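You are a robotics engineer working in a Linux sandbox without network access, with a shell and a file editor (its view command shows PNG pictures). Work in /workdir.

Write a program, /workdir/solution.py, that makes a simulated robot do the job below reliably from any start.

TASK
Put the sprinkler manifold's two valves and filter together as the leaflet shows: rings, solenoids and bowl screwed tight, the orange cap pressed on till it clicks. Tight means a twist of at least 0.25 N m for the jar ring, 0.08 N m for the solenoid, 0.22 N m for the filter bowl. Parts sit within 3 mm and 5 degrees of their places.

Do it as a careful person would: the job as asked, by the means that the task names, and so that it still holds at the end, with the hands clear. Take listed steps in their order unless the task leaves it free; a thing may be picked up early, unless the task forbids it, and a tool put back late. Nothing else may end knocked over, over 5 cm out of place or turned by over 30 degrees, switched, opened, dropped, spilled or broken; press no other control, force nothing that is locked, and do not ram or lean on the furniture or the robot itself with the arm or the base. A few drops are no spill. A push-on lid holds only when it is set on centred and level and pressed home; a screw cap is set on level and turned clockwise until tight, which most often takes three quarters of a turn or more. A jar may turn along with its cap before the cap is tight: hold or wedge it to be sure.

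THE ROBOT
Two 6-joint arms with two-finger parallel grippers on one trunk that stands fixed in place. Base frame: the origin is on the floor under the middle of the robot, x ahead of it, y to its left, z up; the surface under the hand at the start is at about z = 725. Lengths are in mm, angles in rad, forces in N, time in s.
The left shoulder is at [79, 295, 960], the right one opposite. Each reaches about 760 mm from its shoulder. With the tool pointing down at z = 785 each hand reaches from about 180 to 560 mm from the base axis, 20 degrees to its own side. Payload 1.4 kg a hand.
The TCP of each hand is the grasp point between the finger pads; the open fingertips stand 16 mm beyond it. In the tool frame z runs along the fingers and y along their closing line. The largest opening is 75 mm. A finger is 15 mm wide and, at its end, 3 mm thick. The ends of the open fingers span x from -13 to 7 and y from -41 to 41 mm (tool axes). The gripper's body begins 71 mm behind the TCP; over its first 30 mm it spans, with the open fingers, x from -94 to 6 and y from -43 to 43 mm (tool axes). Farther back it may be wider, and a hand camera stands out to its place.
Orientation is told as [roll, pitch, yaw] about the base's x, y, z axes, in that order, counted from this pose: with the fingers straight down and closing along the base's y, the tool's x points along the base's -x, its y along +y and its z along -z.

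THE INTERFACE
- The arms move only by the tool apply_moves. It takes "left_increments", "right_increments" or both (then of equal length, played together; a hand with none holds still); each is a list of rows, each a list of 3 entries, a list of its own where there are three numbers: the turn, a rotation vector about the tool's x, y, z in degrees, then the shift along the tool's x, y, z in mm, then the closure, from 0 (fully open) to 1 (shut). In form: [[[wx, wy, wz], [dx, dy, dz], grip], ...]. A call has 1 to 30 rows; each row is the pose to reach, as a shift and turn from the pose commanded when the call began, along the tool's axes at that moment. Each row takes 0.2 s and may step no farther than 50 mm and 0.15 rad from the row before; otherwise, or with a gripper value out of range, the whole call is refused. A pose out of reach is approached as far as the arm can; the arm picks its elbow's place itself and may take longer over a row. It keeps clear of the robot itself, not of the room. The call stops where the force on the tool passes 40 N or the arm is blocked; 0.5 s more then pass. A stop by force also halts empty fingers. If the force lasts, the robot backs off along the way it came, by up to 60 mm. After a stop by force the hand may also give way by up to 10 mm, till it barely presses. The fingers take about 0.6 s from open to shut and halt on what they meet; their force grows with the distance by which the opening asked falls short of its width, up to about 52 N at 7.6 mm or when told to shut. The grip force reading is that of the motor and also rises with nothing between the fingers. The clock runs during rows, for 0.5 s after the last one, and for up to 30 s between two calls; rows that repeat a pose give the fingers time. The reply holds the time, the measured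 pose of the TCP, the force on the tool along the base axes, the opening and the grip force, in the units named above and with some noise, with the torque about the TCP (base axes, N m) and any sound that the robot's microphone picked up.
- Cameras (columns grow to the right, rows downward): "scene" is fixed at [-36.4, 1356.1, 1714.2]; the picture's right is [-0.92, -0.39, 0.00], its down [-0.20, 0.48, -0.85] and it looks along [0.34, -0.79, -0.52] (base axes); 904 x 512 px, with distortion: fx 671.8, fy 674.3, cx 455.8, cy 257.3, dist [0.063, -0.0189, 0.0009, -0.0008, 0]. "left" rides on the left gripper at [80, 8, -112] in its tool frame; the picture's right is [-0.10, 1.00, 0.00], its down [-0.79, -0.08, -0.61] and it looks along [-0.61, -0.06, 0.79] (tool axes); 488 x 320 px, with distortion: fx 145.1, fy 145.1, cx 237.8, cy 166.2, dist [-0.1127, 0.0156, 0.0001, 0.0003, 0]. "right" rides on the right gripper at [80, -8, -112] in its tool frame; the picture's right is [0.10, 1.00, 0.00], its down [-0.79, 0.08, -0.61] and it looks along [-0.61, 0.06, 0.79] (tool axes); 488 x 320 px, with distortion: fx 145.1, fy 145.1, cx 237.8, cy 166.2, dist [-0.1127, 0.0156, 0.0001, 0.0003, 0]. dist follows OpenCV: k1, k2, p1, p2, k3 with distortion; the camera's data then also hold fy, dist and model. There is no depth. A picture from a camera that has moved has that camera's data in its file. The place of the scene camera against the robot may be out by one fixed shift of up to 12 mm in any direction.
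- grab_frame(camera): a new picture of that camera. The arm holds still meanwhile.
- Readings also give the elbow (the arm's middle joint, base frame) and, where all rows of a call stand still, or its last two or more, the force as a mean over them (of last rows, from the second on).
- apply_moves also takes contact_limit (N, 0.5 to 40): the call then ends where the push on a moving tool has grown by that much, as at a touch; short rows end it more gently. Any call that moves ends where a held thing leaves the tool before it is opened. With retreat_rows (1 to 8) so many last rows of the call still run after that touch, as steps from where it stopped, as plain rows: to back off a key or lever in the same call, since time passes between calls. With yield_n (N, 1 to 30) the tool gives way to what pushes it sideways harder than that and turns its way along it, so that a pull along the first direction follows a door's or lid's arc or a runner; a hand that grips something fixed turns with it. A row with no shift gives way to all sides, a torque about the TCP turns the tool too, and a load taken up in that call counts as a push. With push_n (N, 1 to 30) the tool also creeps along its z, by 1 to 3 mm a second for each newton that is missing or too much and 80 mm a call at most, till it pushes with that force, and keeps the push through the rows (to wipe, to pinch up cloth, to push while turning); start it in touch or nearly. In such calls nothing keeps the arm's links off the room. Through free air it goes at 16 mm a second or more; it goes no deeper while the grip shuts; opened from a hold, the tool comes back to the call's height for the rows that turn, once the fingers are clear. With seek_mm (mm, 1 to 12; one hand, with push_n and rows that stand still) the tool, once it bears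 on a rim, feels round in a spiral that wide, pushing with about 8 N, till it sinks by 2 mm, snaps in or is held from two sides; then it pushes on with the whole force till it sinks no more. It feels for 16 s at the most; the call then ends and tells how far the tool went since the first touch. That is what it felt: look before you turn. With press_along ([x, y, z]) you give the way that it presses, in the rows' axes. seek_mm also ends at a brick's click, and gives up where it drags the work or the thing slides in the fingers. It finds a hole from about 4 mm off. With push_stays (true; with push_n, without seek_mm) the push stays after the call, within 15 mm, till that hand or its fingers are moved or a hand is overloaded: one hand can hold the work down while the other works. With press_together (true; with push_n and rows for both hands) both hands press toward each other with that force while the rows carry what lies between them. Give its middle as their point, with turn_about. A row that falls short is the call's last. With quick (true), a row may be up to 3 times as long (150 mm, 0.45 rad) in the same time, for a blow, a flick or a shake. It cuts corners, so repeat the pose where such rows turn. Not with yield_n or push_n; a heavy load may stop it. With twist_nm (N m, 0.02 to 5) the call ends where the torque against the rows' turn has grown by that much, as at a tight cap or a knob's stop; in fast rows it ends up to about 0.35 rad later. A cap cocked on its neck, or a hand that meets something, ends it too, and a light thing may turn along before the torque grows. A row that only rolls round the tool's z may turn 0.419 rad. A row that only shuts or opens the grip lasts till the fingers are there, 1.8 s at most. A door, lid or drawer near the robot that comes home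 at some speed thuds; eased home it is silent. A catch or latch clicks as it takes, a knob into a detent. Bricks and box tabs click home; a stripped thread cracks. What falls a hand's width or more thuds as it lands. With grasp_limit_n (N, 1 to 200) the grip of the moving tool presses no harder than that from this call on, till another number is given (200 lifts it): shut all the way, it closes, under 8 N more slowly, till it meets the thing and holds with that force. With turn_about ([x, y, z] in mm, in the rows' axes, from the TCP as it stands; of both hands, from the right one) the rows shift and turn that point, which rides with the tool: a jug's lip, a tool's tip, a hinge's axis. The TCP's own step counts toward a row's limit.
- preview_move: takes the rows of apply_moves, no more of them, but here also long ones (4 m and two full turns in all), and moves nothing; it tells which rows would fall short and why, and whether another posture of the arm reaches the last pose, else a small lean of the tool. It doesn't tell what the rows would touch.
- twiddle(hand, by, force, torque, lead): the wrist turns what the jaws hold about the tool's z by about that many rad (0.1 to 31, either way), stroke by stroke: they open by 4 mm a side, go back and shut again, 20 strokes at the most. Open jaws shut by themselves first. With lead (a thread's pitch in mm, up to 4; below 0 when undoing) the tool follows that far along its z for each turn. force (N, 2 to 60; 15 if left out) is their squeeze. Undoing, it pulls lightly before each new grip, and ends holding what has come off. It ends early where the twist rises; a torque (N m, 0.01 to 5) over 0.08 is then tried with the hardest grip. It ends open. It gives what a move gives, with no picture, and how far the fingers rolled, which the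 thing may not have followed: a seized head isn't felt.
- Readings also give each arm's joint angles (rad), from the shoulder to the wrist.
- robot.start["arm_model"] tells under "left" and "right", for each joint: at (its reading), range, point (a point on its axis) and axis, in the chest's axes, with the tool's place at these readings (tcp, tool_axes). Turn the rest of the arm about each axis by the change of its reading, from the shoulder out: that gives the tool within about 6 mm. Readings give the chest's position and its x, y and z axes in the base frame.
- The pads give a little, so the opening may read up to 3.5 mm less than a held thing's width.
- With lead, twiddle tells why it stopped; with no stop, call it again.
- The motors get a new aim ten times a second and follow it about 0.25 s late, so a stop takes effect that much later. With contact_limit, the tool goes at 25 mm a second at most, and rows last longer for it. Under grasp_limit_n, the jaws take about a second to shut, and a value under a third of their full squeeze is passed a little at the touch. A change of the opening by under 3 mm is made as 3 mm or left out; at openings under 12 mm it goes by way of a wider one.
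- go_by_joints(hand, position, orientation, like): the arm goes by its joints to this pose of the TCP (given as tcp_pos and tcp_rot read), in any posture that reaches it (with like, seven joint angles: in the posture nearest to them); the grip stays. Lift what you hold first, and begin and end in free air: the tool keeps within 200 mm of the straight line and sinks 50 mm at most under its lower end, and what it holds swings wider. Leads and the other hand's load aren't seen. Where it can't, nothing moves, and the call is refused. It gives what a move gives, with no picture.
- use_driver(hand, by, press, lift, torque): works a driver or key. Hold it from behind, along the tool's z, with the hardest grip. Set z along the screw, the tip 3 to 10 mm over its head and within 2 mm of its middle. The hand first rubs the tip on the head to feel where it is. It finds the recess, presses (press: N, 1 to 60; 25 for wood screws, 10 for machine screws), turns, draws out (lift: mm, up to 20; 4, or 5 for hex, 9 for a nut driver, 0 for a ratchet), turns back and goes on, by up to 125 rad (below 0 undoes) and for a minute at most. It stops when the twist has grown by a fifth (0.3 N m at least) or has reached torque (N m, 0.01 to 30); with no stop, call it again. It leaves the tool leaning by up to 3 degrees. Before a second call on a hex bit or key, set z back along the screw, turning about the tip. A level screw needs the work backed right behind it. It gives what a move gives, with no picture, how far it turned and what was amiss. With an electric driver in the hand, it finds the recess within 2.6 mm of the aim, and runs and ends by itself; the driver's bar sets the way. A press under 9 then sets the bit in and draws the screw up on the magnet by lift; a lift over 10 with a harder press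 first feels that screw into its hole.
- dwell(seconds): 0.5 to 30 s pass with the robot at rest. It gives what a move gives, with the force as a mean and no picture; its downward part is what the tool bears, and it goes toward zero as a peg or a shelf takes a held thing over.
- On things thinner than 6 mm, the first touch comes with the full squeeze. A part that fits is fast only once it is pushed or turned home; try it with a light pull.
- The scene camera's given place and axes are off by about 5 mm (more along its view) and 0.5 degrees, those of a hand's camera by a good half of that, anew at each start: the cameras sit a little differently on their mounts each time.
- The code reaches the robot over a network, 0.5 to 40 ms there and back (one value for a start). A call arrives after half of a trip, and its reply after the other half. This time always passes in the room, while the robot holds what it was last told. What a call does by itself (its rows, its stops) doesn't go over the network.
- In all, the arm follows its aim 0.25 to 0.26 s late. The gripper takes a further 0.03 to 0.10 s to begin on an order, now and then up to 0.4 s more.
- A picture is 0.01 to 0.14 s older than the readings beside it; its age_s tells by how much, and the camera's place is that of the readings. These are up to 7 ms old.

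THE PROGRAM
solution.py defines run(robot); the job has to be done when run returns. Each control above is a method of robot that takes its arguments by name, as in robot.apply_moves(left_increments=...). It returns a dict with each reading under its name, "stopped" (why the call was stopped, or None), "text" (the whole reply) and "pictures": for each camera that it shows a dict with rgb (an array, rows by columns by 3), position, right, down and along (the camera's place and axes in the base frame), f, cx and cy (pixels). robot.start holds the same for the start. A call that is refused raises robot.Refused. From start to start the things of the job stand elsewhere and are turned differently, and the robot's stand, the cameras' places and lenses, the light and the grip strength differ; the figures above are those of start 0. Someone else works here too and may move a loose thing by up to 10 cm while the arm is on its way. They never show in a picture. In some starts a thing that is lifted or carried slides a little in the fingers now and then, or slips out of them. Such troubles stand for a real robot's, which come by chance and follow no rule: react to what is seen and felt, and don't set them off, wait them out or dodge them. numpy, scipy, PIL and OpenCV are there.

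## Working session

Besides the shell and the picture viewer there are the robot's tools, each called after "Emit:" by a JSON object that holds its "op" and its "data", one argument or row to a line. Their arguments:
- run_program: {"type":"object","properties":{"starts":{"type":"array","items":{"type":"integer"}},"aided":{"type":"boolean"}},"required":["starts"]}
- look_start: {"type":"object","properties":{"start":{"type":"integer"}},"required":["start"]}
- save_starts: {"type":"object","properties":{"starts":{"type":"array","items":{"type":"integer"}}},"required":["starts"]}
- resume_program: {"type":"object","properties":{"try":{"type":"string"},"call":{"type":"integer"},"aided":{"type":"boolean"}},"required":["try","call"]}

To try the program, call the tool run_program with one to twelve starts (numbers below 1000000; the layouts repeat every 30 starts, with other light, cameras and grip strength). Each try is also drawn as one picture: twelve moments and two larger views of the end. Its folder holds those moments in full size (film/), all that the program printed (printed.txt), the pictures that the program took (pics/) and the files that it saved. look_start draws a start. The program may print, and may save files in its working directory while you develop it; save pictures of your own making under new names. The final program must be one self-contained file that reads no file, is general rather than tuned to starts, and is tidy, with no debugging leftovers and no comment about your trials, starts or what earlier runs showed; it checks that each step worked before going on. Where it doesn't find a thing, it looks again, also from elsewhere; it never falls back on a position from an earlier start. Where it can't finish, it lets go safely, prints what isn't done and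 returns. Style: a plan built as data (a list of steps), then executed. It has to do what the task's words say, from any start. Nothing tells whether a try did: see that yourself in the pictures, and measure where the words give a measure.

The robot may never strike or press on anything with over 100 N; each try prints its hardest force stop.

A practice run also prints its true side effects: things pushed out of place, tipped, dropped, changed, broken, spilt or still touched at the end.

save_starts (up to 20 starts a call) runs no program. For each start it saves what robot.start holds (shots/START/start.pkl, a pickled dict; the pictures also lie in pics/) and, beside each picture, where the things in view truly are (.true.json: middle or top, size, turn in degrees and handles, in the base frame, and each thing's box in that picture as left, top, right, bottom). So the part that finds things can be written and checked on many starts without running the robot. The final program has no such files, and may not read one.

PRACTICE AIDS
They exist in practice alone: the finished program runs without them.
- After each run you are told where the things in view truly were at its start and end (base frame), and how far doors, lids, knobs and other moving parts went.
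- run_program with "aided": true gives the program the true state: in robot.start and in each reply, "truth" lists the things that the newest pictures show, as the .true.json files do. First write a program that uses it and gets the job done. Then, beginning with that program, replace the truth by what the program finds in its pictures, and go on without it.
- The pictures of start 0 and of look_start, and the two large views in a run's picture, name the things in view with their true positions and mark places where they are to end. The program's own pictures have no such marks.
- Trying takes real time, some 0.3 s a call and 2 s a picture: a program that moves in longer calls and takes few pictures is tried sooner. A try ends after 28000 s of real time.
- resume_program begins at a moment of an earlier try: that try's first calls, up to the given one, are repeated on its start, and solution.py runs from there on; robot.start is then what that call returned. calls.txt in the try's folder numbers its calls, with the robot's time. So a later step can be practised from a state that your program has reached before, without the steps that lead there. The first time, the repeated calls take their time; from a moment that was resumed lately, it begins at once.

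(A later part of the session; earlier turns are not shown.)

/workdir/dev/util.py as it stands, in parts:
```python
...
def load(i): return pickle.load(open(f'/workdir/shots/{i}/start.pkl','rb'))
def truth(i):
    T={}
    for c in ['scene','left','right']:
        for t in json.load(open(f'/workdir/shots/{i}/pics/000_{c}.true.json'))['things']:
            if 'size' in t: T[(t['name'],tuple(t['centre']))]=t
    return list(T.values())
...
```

```bash
cd /workdir/dev; cat ba.py t4.py t6.py t9.py; ls ../tmp ../runs
```

```text
from util import *
from model import *
import scipy.sparse as sp, scipy.sparse.linalg as spl
def tracks(V,masks,thr=.035):
    sift=cv2.SIFT_create(contrastThreshold=.015);F=[]
    for v,m in zip(V,masks):
        g=cv2.resize(cv2.cvtColor(v.raw.astype(np.uint8),cv2.COLOR_RGB2GRAY),None,fx=2,fy=2,interpolation=cv2.INTER_CUBIC)
        k,d=sift.detectAndCompute(g,cv2.resize(m,None,fx=2,fy=2,interpolation=0));uv=(np.array([a.pt for a in k])-.25+.5)/2-.5
        sz=np.array([a.size for a in k])/2;ok=sz<7
        F.append((uv[ok],np.sqrt(d/d.sum(1,keepdims=True))[ok],v.rays(uv[ok])))
    par={}
    def find(a):
        while par.setdefault(a,a)!=a: a=par[a]
        return a
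    for i in range(len(V)):
        for j in range(i):
            S=F[i][1]@F[j][1].T;b=unit(V[i].pose[:3,3]-V[j].pose[:3,3]+1e-3)
            S[np.abs(unit(np.cross(F[i][2],b))@F[j][2].T)>thr]=0
            S[F[i][2]@F[j][2].T<.7]=0
            k=S.argmax(1);s=np.sort(S,1)
            for a in np.flatnonzero((s[:,-1]>.95)&(1-s[:,-1]<.55*(1-s[:,-2]))&(S.argmax(0)[k]==np.arange(len(k)))): par[find((i,a))]=find((j,k[a]))
    G={}
    for a in list(par): G.setdefault(find(a),[]).append(a)
    out=[]
    for g in G.values():
        if len(g)<3 or len({i for i,a in g})<len(g): continue
        out.append([(i,F[i][0][a]) for i,a in g])
    return out
def track_terms(V,TR,sig):
    # inverse depth points eliminated by Schur
    n=len(V);H=np.zeros((6*n,6*n));b=np.zeros(6*n);res=[]
    for tr in TR:
        ii=[i for i,u in tr];C=np.array([V[i].pose[:3,3] for i in ii]);D=np.array([V[i].rays(u)[0] for i,u in tr])
        c0=C.mean(0);d=unit(D.mean(0));A=np.linalg.svd(d[None])[2];x=np.zeros(3)
        Bs=np.array([np.linalg.svd(e[None])[2][1:] for e in D])
        w=np.ones(len(ii))
        for _ in range(6):
            y=d+x[:2]@A[1:]+x[2]*(c0-C)/300;l=np.linalg.norm(y,axis=1)[:,None]
            r=np.einsum('nij,nj->ni',Bs,y)/l*170
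            Jp=np.concatenate([Bs@A[1:].T,np.einsum('nij,nj->ni',Bs,(c0-C)/300)[...,None]],2)/l[...,None]*170
            if _>1: w=1/(1+(r**2).sum(1)/sig**2)**2
            Hp=np.einsum('n,nij,nik->jk',w,Jp,Jp)+np.eye(3)*1e-3
            x-=np.linalg.solve(Hp,np.einsum('n,nij,ni->j',w,Jp,r))
        if x[2]<0 or x[2]>5: continue
        Jc=np.concatenate([-np.cross(unit(y)[:,None],Bs)*170,-Bs*x[2]/300/l[...,None]*170],2)
        res+=list(np.linalg.norm(r,axis=1));w=w*2
        ix=(np.array(ii)[:,None]*6+np.arange(6)).ravel()
        Wm=np.einsum('n,nij,nik->njk',w,Jc,Jp).reshape(-1,3)
        H[np.ix_(ix,ix)]-=Wm@np.linalg.solve(Hp*2,Wm.T)
        for k,i in enumerate(ii): H[6*i:6*i+6,6*i:6*i+6]+=w[k]*Jc[k].T@Jc[k];b[6*i:6*i+6]-=w[k]*Jc[k].T@r[k]
    return H,b,np.array(res)
def adjust(V,build,P,free,others,sched,TR=None,fixpose=False,psig=3.):
    n=len(V);m=len(free)
    for reach,sig in sched:
        F=build(P);Fs=[build({**P,k:P[k]+.05}) for k in free];D=[]
        for i,v in enumerate(V):
            E=edges(v,F,others(i,v),reach)
            if E is None: continue
            o=v.pose[:3,3];J=jac(v,E,o)
            Jm=np.stack([((contour(G,o)[0][E['idx']]-E['P'])*20*J[:,3:]).sum(1) for G in Fs],1) if m else np.zeros((len(J),0))
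            D.append((i,np.c_[-J,Jm],*peaks(E),E['w']));v.E=E
        x=np.zeros(6*n+m);H0=np.diag(([1e12]*6 if fixpose else [1e3]*3+[1e-2]*3)*n+[psig**-2]*m);b0=x*0;res=np.zeros(1)
        if TR: h,b,res=track_terms(V,TR,sig);H0[:6*n,:6*n]+=h;b0[:6*n]=b
        for s in np.repeat(np.geomspace(reach/2,max(.7,reach/6),3),3):
            H=H0.copy();b=b0-H0@x;tot=0
            for i,J,off,q,w in D:
                ix=np.r_[6*i:6*i+6,6*n:6*n+m];r=off-(J@x[ix])[:,None];p=q*np.exp(-.5*(r/s)**2);p=p/(p.sum(1,keepdims=True)+.08)*w[:,None]*np.sqrt(q)
                H[np.ix_(ix,ix)]+=J.T@(J*p.sum(1)[:,None])/s**2;b[ix]+=J.T@(p*r).sum(1)/s**2;tot+=p.sum()
                V[i].E['p']=p.max(1);V[i].E['r']=r[np.arange(len(r)),p.argmax(1)];V[i].E['hit']=V[i].E['uv']+off[np.arange(len(r)),p.argmax(1)][:,None]*V[i].E['n']
            x+=np.linalg.solve(H,b)
        for i,v in enumerate(V): v.pose=twist(x[6*i:6*i+6],v.pose[:3,3])@v.pose
        for k,d in zip(free,x[6*n:]): P[k]=round(float(P[k]+d),2)
        print(reach,round(tot),'tracks',len(res),np.median(res).round(2),flush=True)
    return P
def virtual(v,c,half,px=300,up=(0,0,1)):
    o=v.pose[:3,3];z=unit(np.array(c)-o);x=unit(np.cross(z,up));y=np.cross(z,x);d=np.linalg.norm(c-o)
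    w=View(dict(rgb=np.zeros((px,px,3)),position=o,right=x,down=y,along=z,f=px/2/half*d,fy=px/2/half*d,cx=px/2-.5,cy=px/2-.5,dist=[0]*5))
    g=(np.arange(px)-px/2+.5)*half*2/px;X=c+g[None,:,None]*x+g[:,None,None]*y
    m=v.project(X).astype(np.float32)
    w.img=cv2.remap(np.asarray(v.raw if v.img is None else v.img,np.float32),m,None,cv2.INTER_CUBIC);return w
def gam(im,g=.6): return (255*(np.clip(im,0,255)/255.)**g).astype(np.uint8)
def best_views(VV,c,n,rad=15):
    out=[]
    for v in VV:
        u=v.project(np.array(c)+np.array([[0,0,0],[rad,0,0],[-rad,0,0],[0,rad,0],[0,-rad,0],[0,0,rad],[0,0,-rad]]))
        if not v.inside(u,3).all(): continue
        if (cast(gripper(v.pose@inv(mount(v.hand)),v.op),v.pose[:3,3],v.rays(u))[2]>=0).any(): continue
        out.append((np.linalg.norm(v.pose[:3,3]-c),v))
    out.sort(key=lambda a:a[0]);r=[]
    for d,v in out:
        if all(np.linalg.norm(v.pose[:3,3]-w.pose[:3,3])>15 for w in r): r.append(v)
    return r[:n]
from ba import *
import sys
for run,st in [('006_start0',0),('006_start3',3),('006_start11',11)][int(sys.argv[1])::2]:
    L=logat(run);gk=[t for t in truth(st) if t['name']=='gasket'][0]['centre'];B=at(gk[0]+8,gk[1]+212,737)
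    F=fixture(PAR,B);VV=[];corr={}
    for i,c,p in pics(L,['left','right']):
        if i==0: continue
        r=L[i-1];v=View(p);v.c0=v.pose.copy();v.hand=c;v.op=r[c+'_opening'];v.i=i;v.read=read(r,c);v.q=joints(r,c);v.r={k:x for k,x in r.items() if k not in('pictures','text')}
        m=T(np.eye(3),v.read[:3,3])
        G=lambda: gripper(v.pose@inv(mount(c)),v.op)
        best=None
        for x in ([np.median(corr[c],0)] if c in corr else [])+[np.zeros(6)]:
            v.pose=twist(x,v.read[:3,3])@v.c0
            for ps in[(16,),(8,),(4,3)]: E=locate(v,F,table(B)+G(),passes=ps)
            sc=v.fit[0]/v.fit[1]
            if best is None or sc>best[0]: best=(sc,v.pose.copy())
            if sc>.42: break
        v.pose=best[1];v.sc=best[0]
        if best[0]>.35: corr.setdefault(c,[]).append(untwist(v.pose@inv(v.c0),v.read[:3,3]))
        VV.append(v)
    print(run,np.array([v.sc for v in VV]),{c:np.median(corr[c],0)*[57,57,57,1,1,1] for c in corr})
    G=lambda k,v: table(B)+gripper(v.pose@inv(mount(v.hand)),v.op)
    masks=[cv2.erode((render(v,G(k,v)[1:])[1]<0).astype(np.uint8),np.ones((15,15))) for k,v in enumerate(VV)]
    TR=tracks(VV,masks,.04)
    P=dict(PAR);free=[k for k in P if k not in 'bx0 bx1 by0 by1 ax ay ar ah px0 px1 py0 py1 v2 fy'.split()]
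    P=adjust(VV,lambda P:fixture(P,B),P,[],G,[(6,5),(5,2),(4,1)],TR)
    P=adjust(VV,lambda P:fixture(P,B),P,free,G,[(4,1),(3,.7),(3,.7)],TR,psig=1)
    print(' '.join(f'{k}={P[k]:.1f}' for k in free))
    for v in VV: v.raw=v.raw.astype(np.uint8);v.img=v.E=None
    pickle.dump((VV,P,B),open(f'../tmp/D{st}.pkl','wb'))
from ba import *
np.set_printoptions(precision=2)
def screws(a,h):
    Ms=[T(rz(a[0]),(60,300*SIDE[h],960)),T(ry(a[1]),(20,0,0)),T(ry(a[2]-np.pi/2),(0,0,264)),T(ry(a[3]-np.pi/2),(245,0,60)),T(rx(a[4]),(0,0,-74)),T(rz(a[5])),T(R0,(-44,0,-166.3))]
    F=[np.eye(4)]
    for M in Ms: F.append(F[-1]@M)
    p=F[-1][:3,3];ax=[F[i+1][:3,k] for i,k in enumerate([2,1,1,1,0,2])]
    return np.array([np.r_[w,np.cross(w,p-F[i+1][:3,3])] for i,w in enumerate(ax)]).T,F
def adj(M,p): 
    R=M[:3,:3];return np.block([[R,np.zeros((3,3))],[np.cross(R.T,p-M[:3,3]).T,R]])
def feats(v,h,kind,dirn):
    a=ik(v.read,h);S,F=screws(a,h);p=v.read[:3,3];d=np.radians(1)
    C=v.read@mount(h)
    cols=[S*d*1.5,adj(C,p)*([.3*d]*3+[2,2,4])]
    com=[(F[2],(0,0,132),1.4),(F[3],(120,0,50),1.0),(F[4],(20,0,-50),.45),(F[5],(0,0,-30),.4),(F[6],(-5,0,-80),.7)]
    tau=np.array([sum(m*np.cross(app(M,c)-F[j+1][:3,3],[0,0,-9.81e-3])@S[:3,j] for k,(M,c,m) in enumerate(com) if k+1>=j) for j in range(6)])
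    if 'g' in kind: cols.append(S*tau*d*[0,.3,.3,.6,.6,.6])
    if 's' in kind: cols.append(S*np.tanh(tau/.2)*d*.2)
    if 'b' in kind: cols.append(adj(F[0]@at(60,300*SIDE[h],960),p)*([.3*d]*3+[3]*3))
    if 'd' in kind: cols.append(S*dirn*d*.1)
    if 'e' in kind: cols+=[S*np.sin(a)*d*.5,S*np.cos(a)*d*.5]
    if 'E' in kind: cols+=[S*np.sin(2*a)*d*.2,S*np.cos(2*a)*d*.2]
    if 'l' in kind: cols+=[adj(F[k],p)*([.2*d]*3+[1]*3) for k in range(1,7)]
    if 'r' in kind: cols+=[np.r_[S[:3],0*S[3:]]*d]
    return np.hstack(cols)
W=np.array([1/np.radians(.08)]*3+[1/.4]*3)
for st in(0,3,11):
  VV,P,B=pickle.load(open(f'../tmp/D{st}.pkl','rb'));L=logat(f'006_start{st}')
  for h in SIDE:
    D=[v for v in VV if v.hand==h];Y=[];dr=[]
    for v in D:
        qs=np.array([ik(read(e,h),h) for e in L[:v.i] if h+'_tcp_pos' in e]);z=np.zeros(6)
        for dq in np.diff(qs,axis=0): z=np.clip(z+dq/.003,-1,1)
        dr.append(z)
    y=np.array([untwist(v.pose@inv(v.c0),v.read[:3,3]) for v in D]);out=''
    for kind in['','g','gd','gb','ge','gl','gdb','gdbs','gdbe','gdbl','gdbelsE']:
        A=np.array([feats(v,h,kind,z) for v,z in zip(D,dr)])*W[:,None];b=y*W;r=[]
        H=np.einsum('nij,nik->jk',A,A)+np.eye(A.shape[2]);g=np.einsum('nij,ni->j',A,b)
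        for k in range(len(D)): r.append((b[k]-A[k]@np.linalg.solve(H-A[k].T@A[k],g-A[k].T@b[k]))/W)
        r=np.array(r);out+=f' {kind}:{np.degrees(np.sqrt((r[:,:3]**2).mean())):.2f}/{np.sqrt((r[:,3:]**2).mean()):.2f}'
        if kind=='gdb': x=np.linalg.solve(H,g)
    print(st,h,out);print('    off',x[:6]*1.5,'cam',x[6:12]*[.3,.3,.3,2,2,4],'g',x[12:18]*[0,.3,.3,.6,.6,.6],'b',x[18:24]*[.3,.3,.3,3,3,3],'d',x[24:]*.1)
from ba import *
import sys
D={st:pickle.load(open(f'../tmp/D{st}.pkl','rb'))[0] for st in(0,3,11)}
ims=[];lab=[]
for name,half in eval(sys.argv[1]):
    c=[]
    for st in D:
        for t in truth(st):
            if t['name']==name:
                for k,v in enumerate(best_views(D[st],np.array(t['centre']),3,half*.7)): c.append((k+np.linalg.norm(v.pose[:3,3]-t['centre'])/100-(t['tilt']>20)*1.5,st,t,v))
    c.sort(key=lambda a:a[0])
    for _,st,t,v in (c*2)[:6]:
        p=np.array(t['centre']);w=virtual(v,p,half,300);ims.append(gam(w.img));d=v.pose[:3,3]-p
        lab.append(f"{st}/{v.i} +-{half} el{np.degrees(np.arcsin(unit(d)[2])):.0f} d{np.linalg.norm(d):.0f} t{t['tilt']}")
sheet(ims,6,'a',lab)
../runs:
002_start1
004_start0
005_start0
006_start0
006_start11
006_start3

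../tmp:
D0.pkl
D11.pkl
D3.pkl
V.pkl
V2.pkl
a.png
b.png
leaf.png
m0.png
m4.png
m8.png
n0.png
n12.png
n18.png
n6.png
o0
o1
```

View /workdir/start0/pics/000_scene.png

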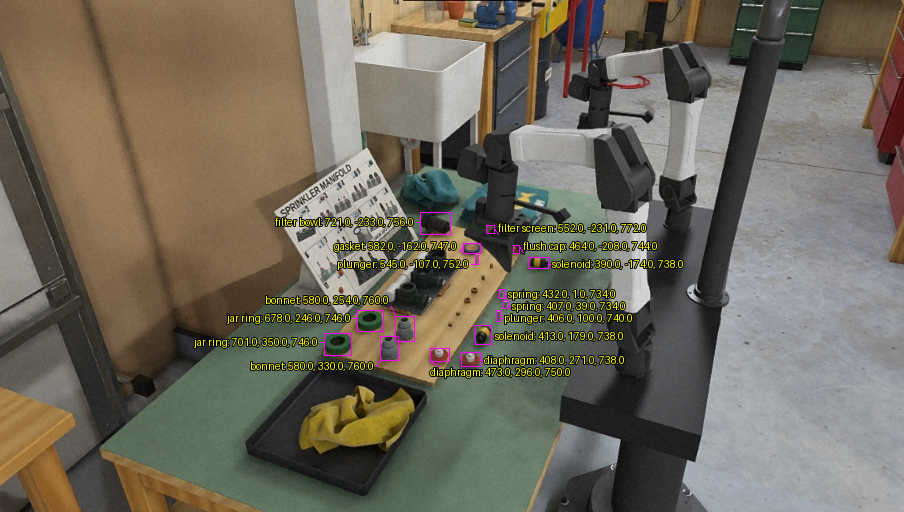

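View /workdir/tmp/leaf.png

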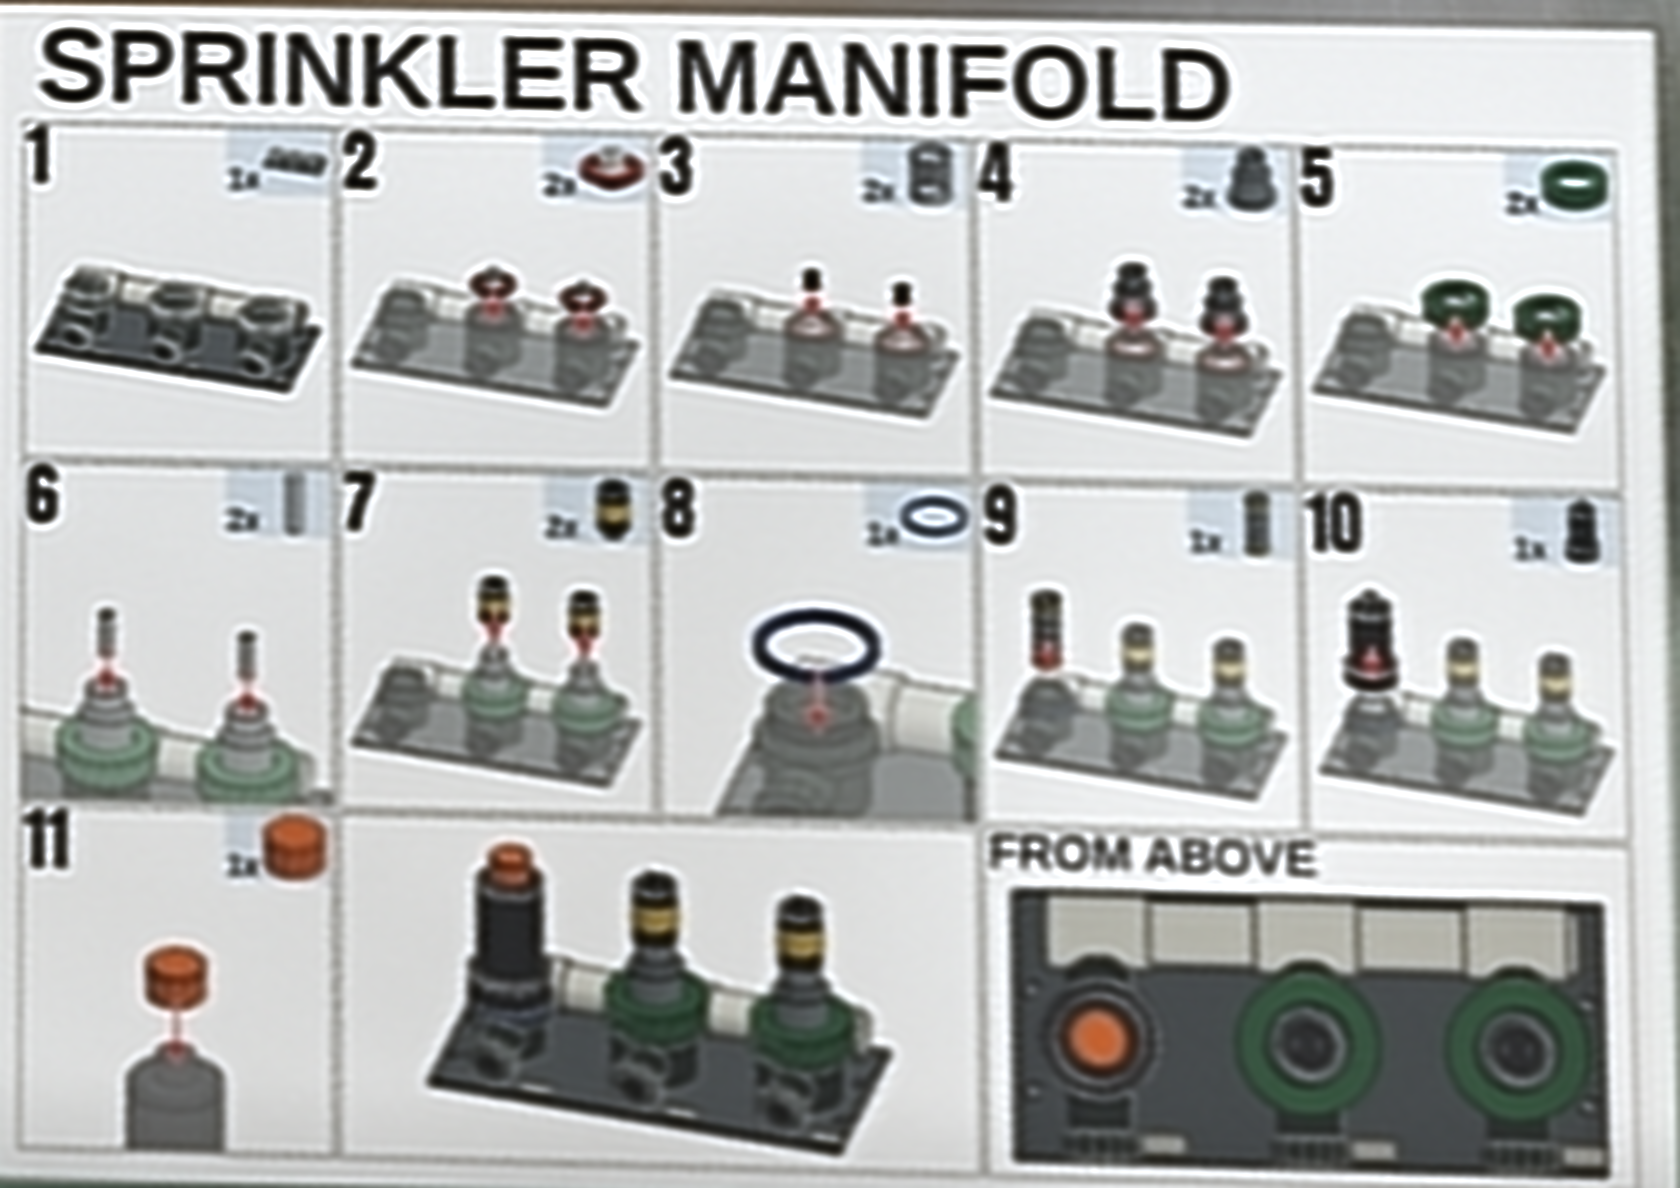

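```bash
cd /workdir/dev; python -c "
from util import *
for t in truth(0): print(t)
d=load(0);print(d.keys());print(d['text'][:1500])
"; python t9.py "[('diaphragm',32),('bonnet',36),('jar ring',40),('solenoid',38)]"; cp ../tmp/a.png ../tmp/p1.png;  python t9.py "[('filter bowl',58),('flush cap',20),('filter screen',45),('spring',16),('plunger',22),('gasket',34)]"
```

```text
{'name': 'diaphragm', 'centre': [408.0, 271.0, 738.0], 'size': [42.0, 42.0, 26.0], 'yaw': -171.0, 'tilt': 0, 'foot_top_z': [725.0, 751.0], 'box': [424, 169, 438, 178]}
{'name': 'spring', 'centre': [407.0, 39.0, 734.0], 'size': [14.0, 13.0, 18.0], 'yaw': 52.0, 'tilt': 0, 'foot_top_z': [725.0, 743.0], 'box': [378, 163, 385, 170]}
{'name': 'bonnet', 'centre': [580.0, 330.0, 760.0], 'size': [42.0, 42.0, 46.0], 'yaw': -90.0, 'tilt': 0, 'foot_top_z': [737.0, 783.0], 'box': [401, 201, 419, 216]}
{'name': 'plunger', 'centre': [406.0, 100.0, 740.0], 'size': [8.0, 8.0, 30.0], 'yaw': -96.0, 'tilt': 0, 'foot_top_z': [725.0, 755.0], 'box': [393, 166, 402, 173]}
{'name': 'diaphragm', 'centre': [473.0, 296.0, 750.0], 'size': [42.0, 42.0, 26.0], 'yaw': -147.0, 'tilt': 0, 'foot_top_z': [737.0, 763.0], 'box': [417, 185, 430, 193]}
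{'name': 'spring', 'centre': [432.0, 1.0, 734.0], 'size': [14.0, 13.0, 18.0], 'yaw': 141.0, 'tilt': 0, 'foot_top_z': [725.0, 743.0], 'box': [365, 168, 372, 175]}
{'name': 'bonnet', 'centre': [580.0, 254.0, 760.0], 'size': [42.0, 42.0, 46.0], 'yaw': -90.0, 'tilt': 0, 'foot_top_z': [737.0, 783.0], 'box': [388, 200, 406, 215]}
{'name': 'plunger', 'centre': [545.0, -107.0, 752.0], 'size': [8.0, 8.0, 30.0], 'yaw': -152.0, 'tilt': 0, 'foot_top_z': [737.0, 767.0]}
{'name': 'gasket', 'centre': [582.0, -162.0, 747.0], 'size': [50.0, 50.0, 4.0], 'yaw': -90.0, 'tilt': 0, 'foot_top_z': [745.0, 749.0]}
{'name': 'filter screen', 'centre': [552.0, -231.0, 772.0], 'size': [26.0, 26.0, 70.0], 'yaw': 149.0, 'tilt': 0, 'foot_top_z': [737.0, 807.0]}
{'name': 'jar ring', 'centre': [701.0, 350.0, 746.0], 'size': [59.0, 59.0, 18.0], 'yaw': 174.0, 'tilt': 0, 'foot_top_z': [737.0, 755.0], 'box': [384, 216, 399, 227]}
{'name': 'solenoid', 'centre': [413.0, 179.0, 738.0], 'size': [26.0, 26.0, 54.0], 'yaw': -179.0, 'tilt': 90, 'foot_top_z': [722.0, 753.0], 'box': [404, 169, 420, 177]}
{'name': 'jar ring', 'centre': [678.0, 246.0, 746.0], 'size': [59.0, 59.0, 18.0], 'yaw': -90.0, 'tilt': 0, 'foot_top_z': [737.0, 755.0], 'box': [373, 213, 387, 224]}
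{'name': 'solenoid', 'centre': [390.0, -174.0, 738.0], 'size': [26.0, 26.0, 54.0], 'yaw': -83.0, 'tilt': 90, 'foot_top_z': [722.0, 753.0], 'box': [322, 145, 336, 163]}
{'name': 'filter bowl', 'centre': [721.0, -233.0, 756.0], 'size': [49.0, 49.0, 91.0], 'yaw': -18.0, 'tilt': 90, 'foot_top_z': [732.0, 781.0], 'box': [268, 220, 274, 229]}
{'name': 'flush cap', 'centre': [464.0, -208.0, 744.0], 'size': [24.0, 24.0, 15.0], 'yaw': 41.0, 'tilt': 0, 'foot_top_z': [737.0, 752.0], 'box': [304, 170, 314, 179]}
dict_keys(['stopped', 'text', 'time_s', 'left_tcp_pos', 'left_tcp_rot', 'left_wrist_force', 'left_moment', 'left_opening', 'left_gripper_force', 'left_joint angles', 'left_elbow', 'right_tcp_pos', 'right_tcp_rot', 'right_wrist_force', 'right_moment', 'right_opening', 'right_gripper_force', 'right_joint angles', 'right_elbow', 'chest position', 'chest axes', 'pictures', 'arm_model'])
time_s: 0.0
left_tcp_pos: [330.4, 217.8, 991.6]
left_tcp_rot: [0.005, -0.002, -0.003]
left_wrist_force: [0.6, 0.4, -0.7]
left_moment: [-0.01, 0.0, -0.06]
left_opening: 74.9
left_gripper_force: 0.0
left_joint angles: [0.258, 0.202, 0.0, 1.557, 1.382, 1.576, 0.255]
left_elbow: [131.0, 281.2, 1218.9]
right_tcp_pos: [281.0, -437.0, 966.0]
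right_tcp_rot: [-0.009, 0.002, -0.005]
right_wrist_force: [1.1, 0.8, -0.2]
right_moment: [-0.03, -0.02, -0.01]
right_opening: 74.9
right_gripper_force: 0.0
right_joint angles: [-0.473, 0.099, 0.0, 1.777, 1.264, 1.58, -0.468]
right_elbow: [101.0, -321.0, 1222.9]
chest position: [0.2, 0.1, 960.0]
chest axes: [[1.0, 0.0, 0.0], [0.0, 1.0, 0.0], [0.0, 0.0, 1.0]]
```

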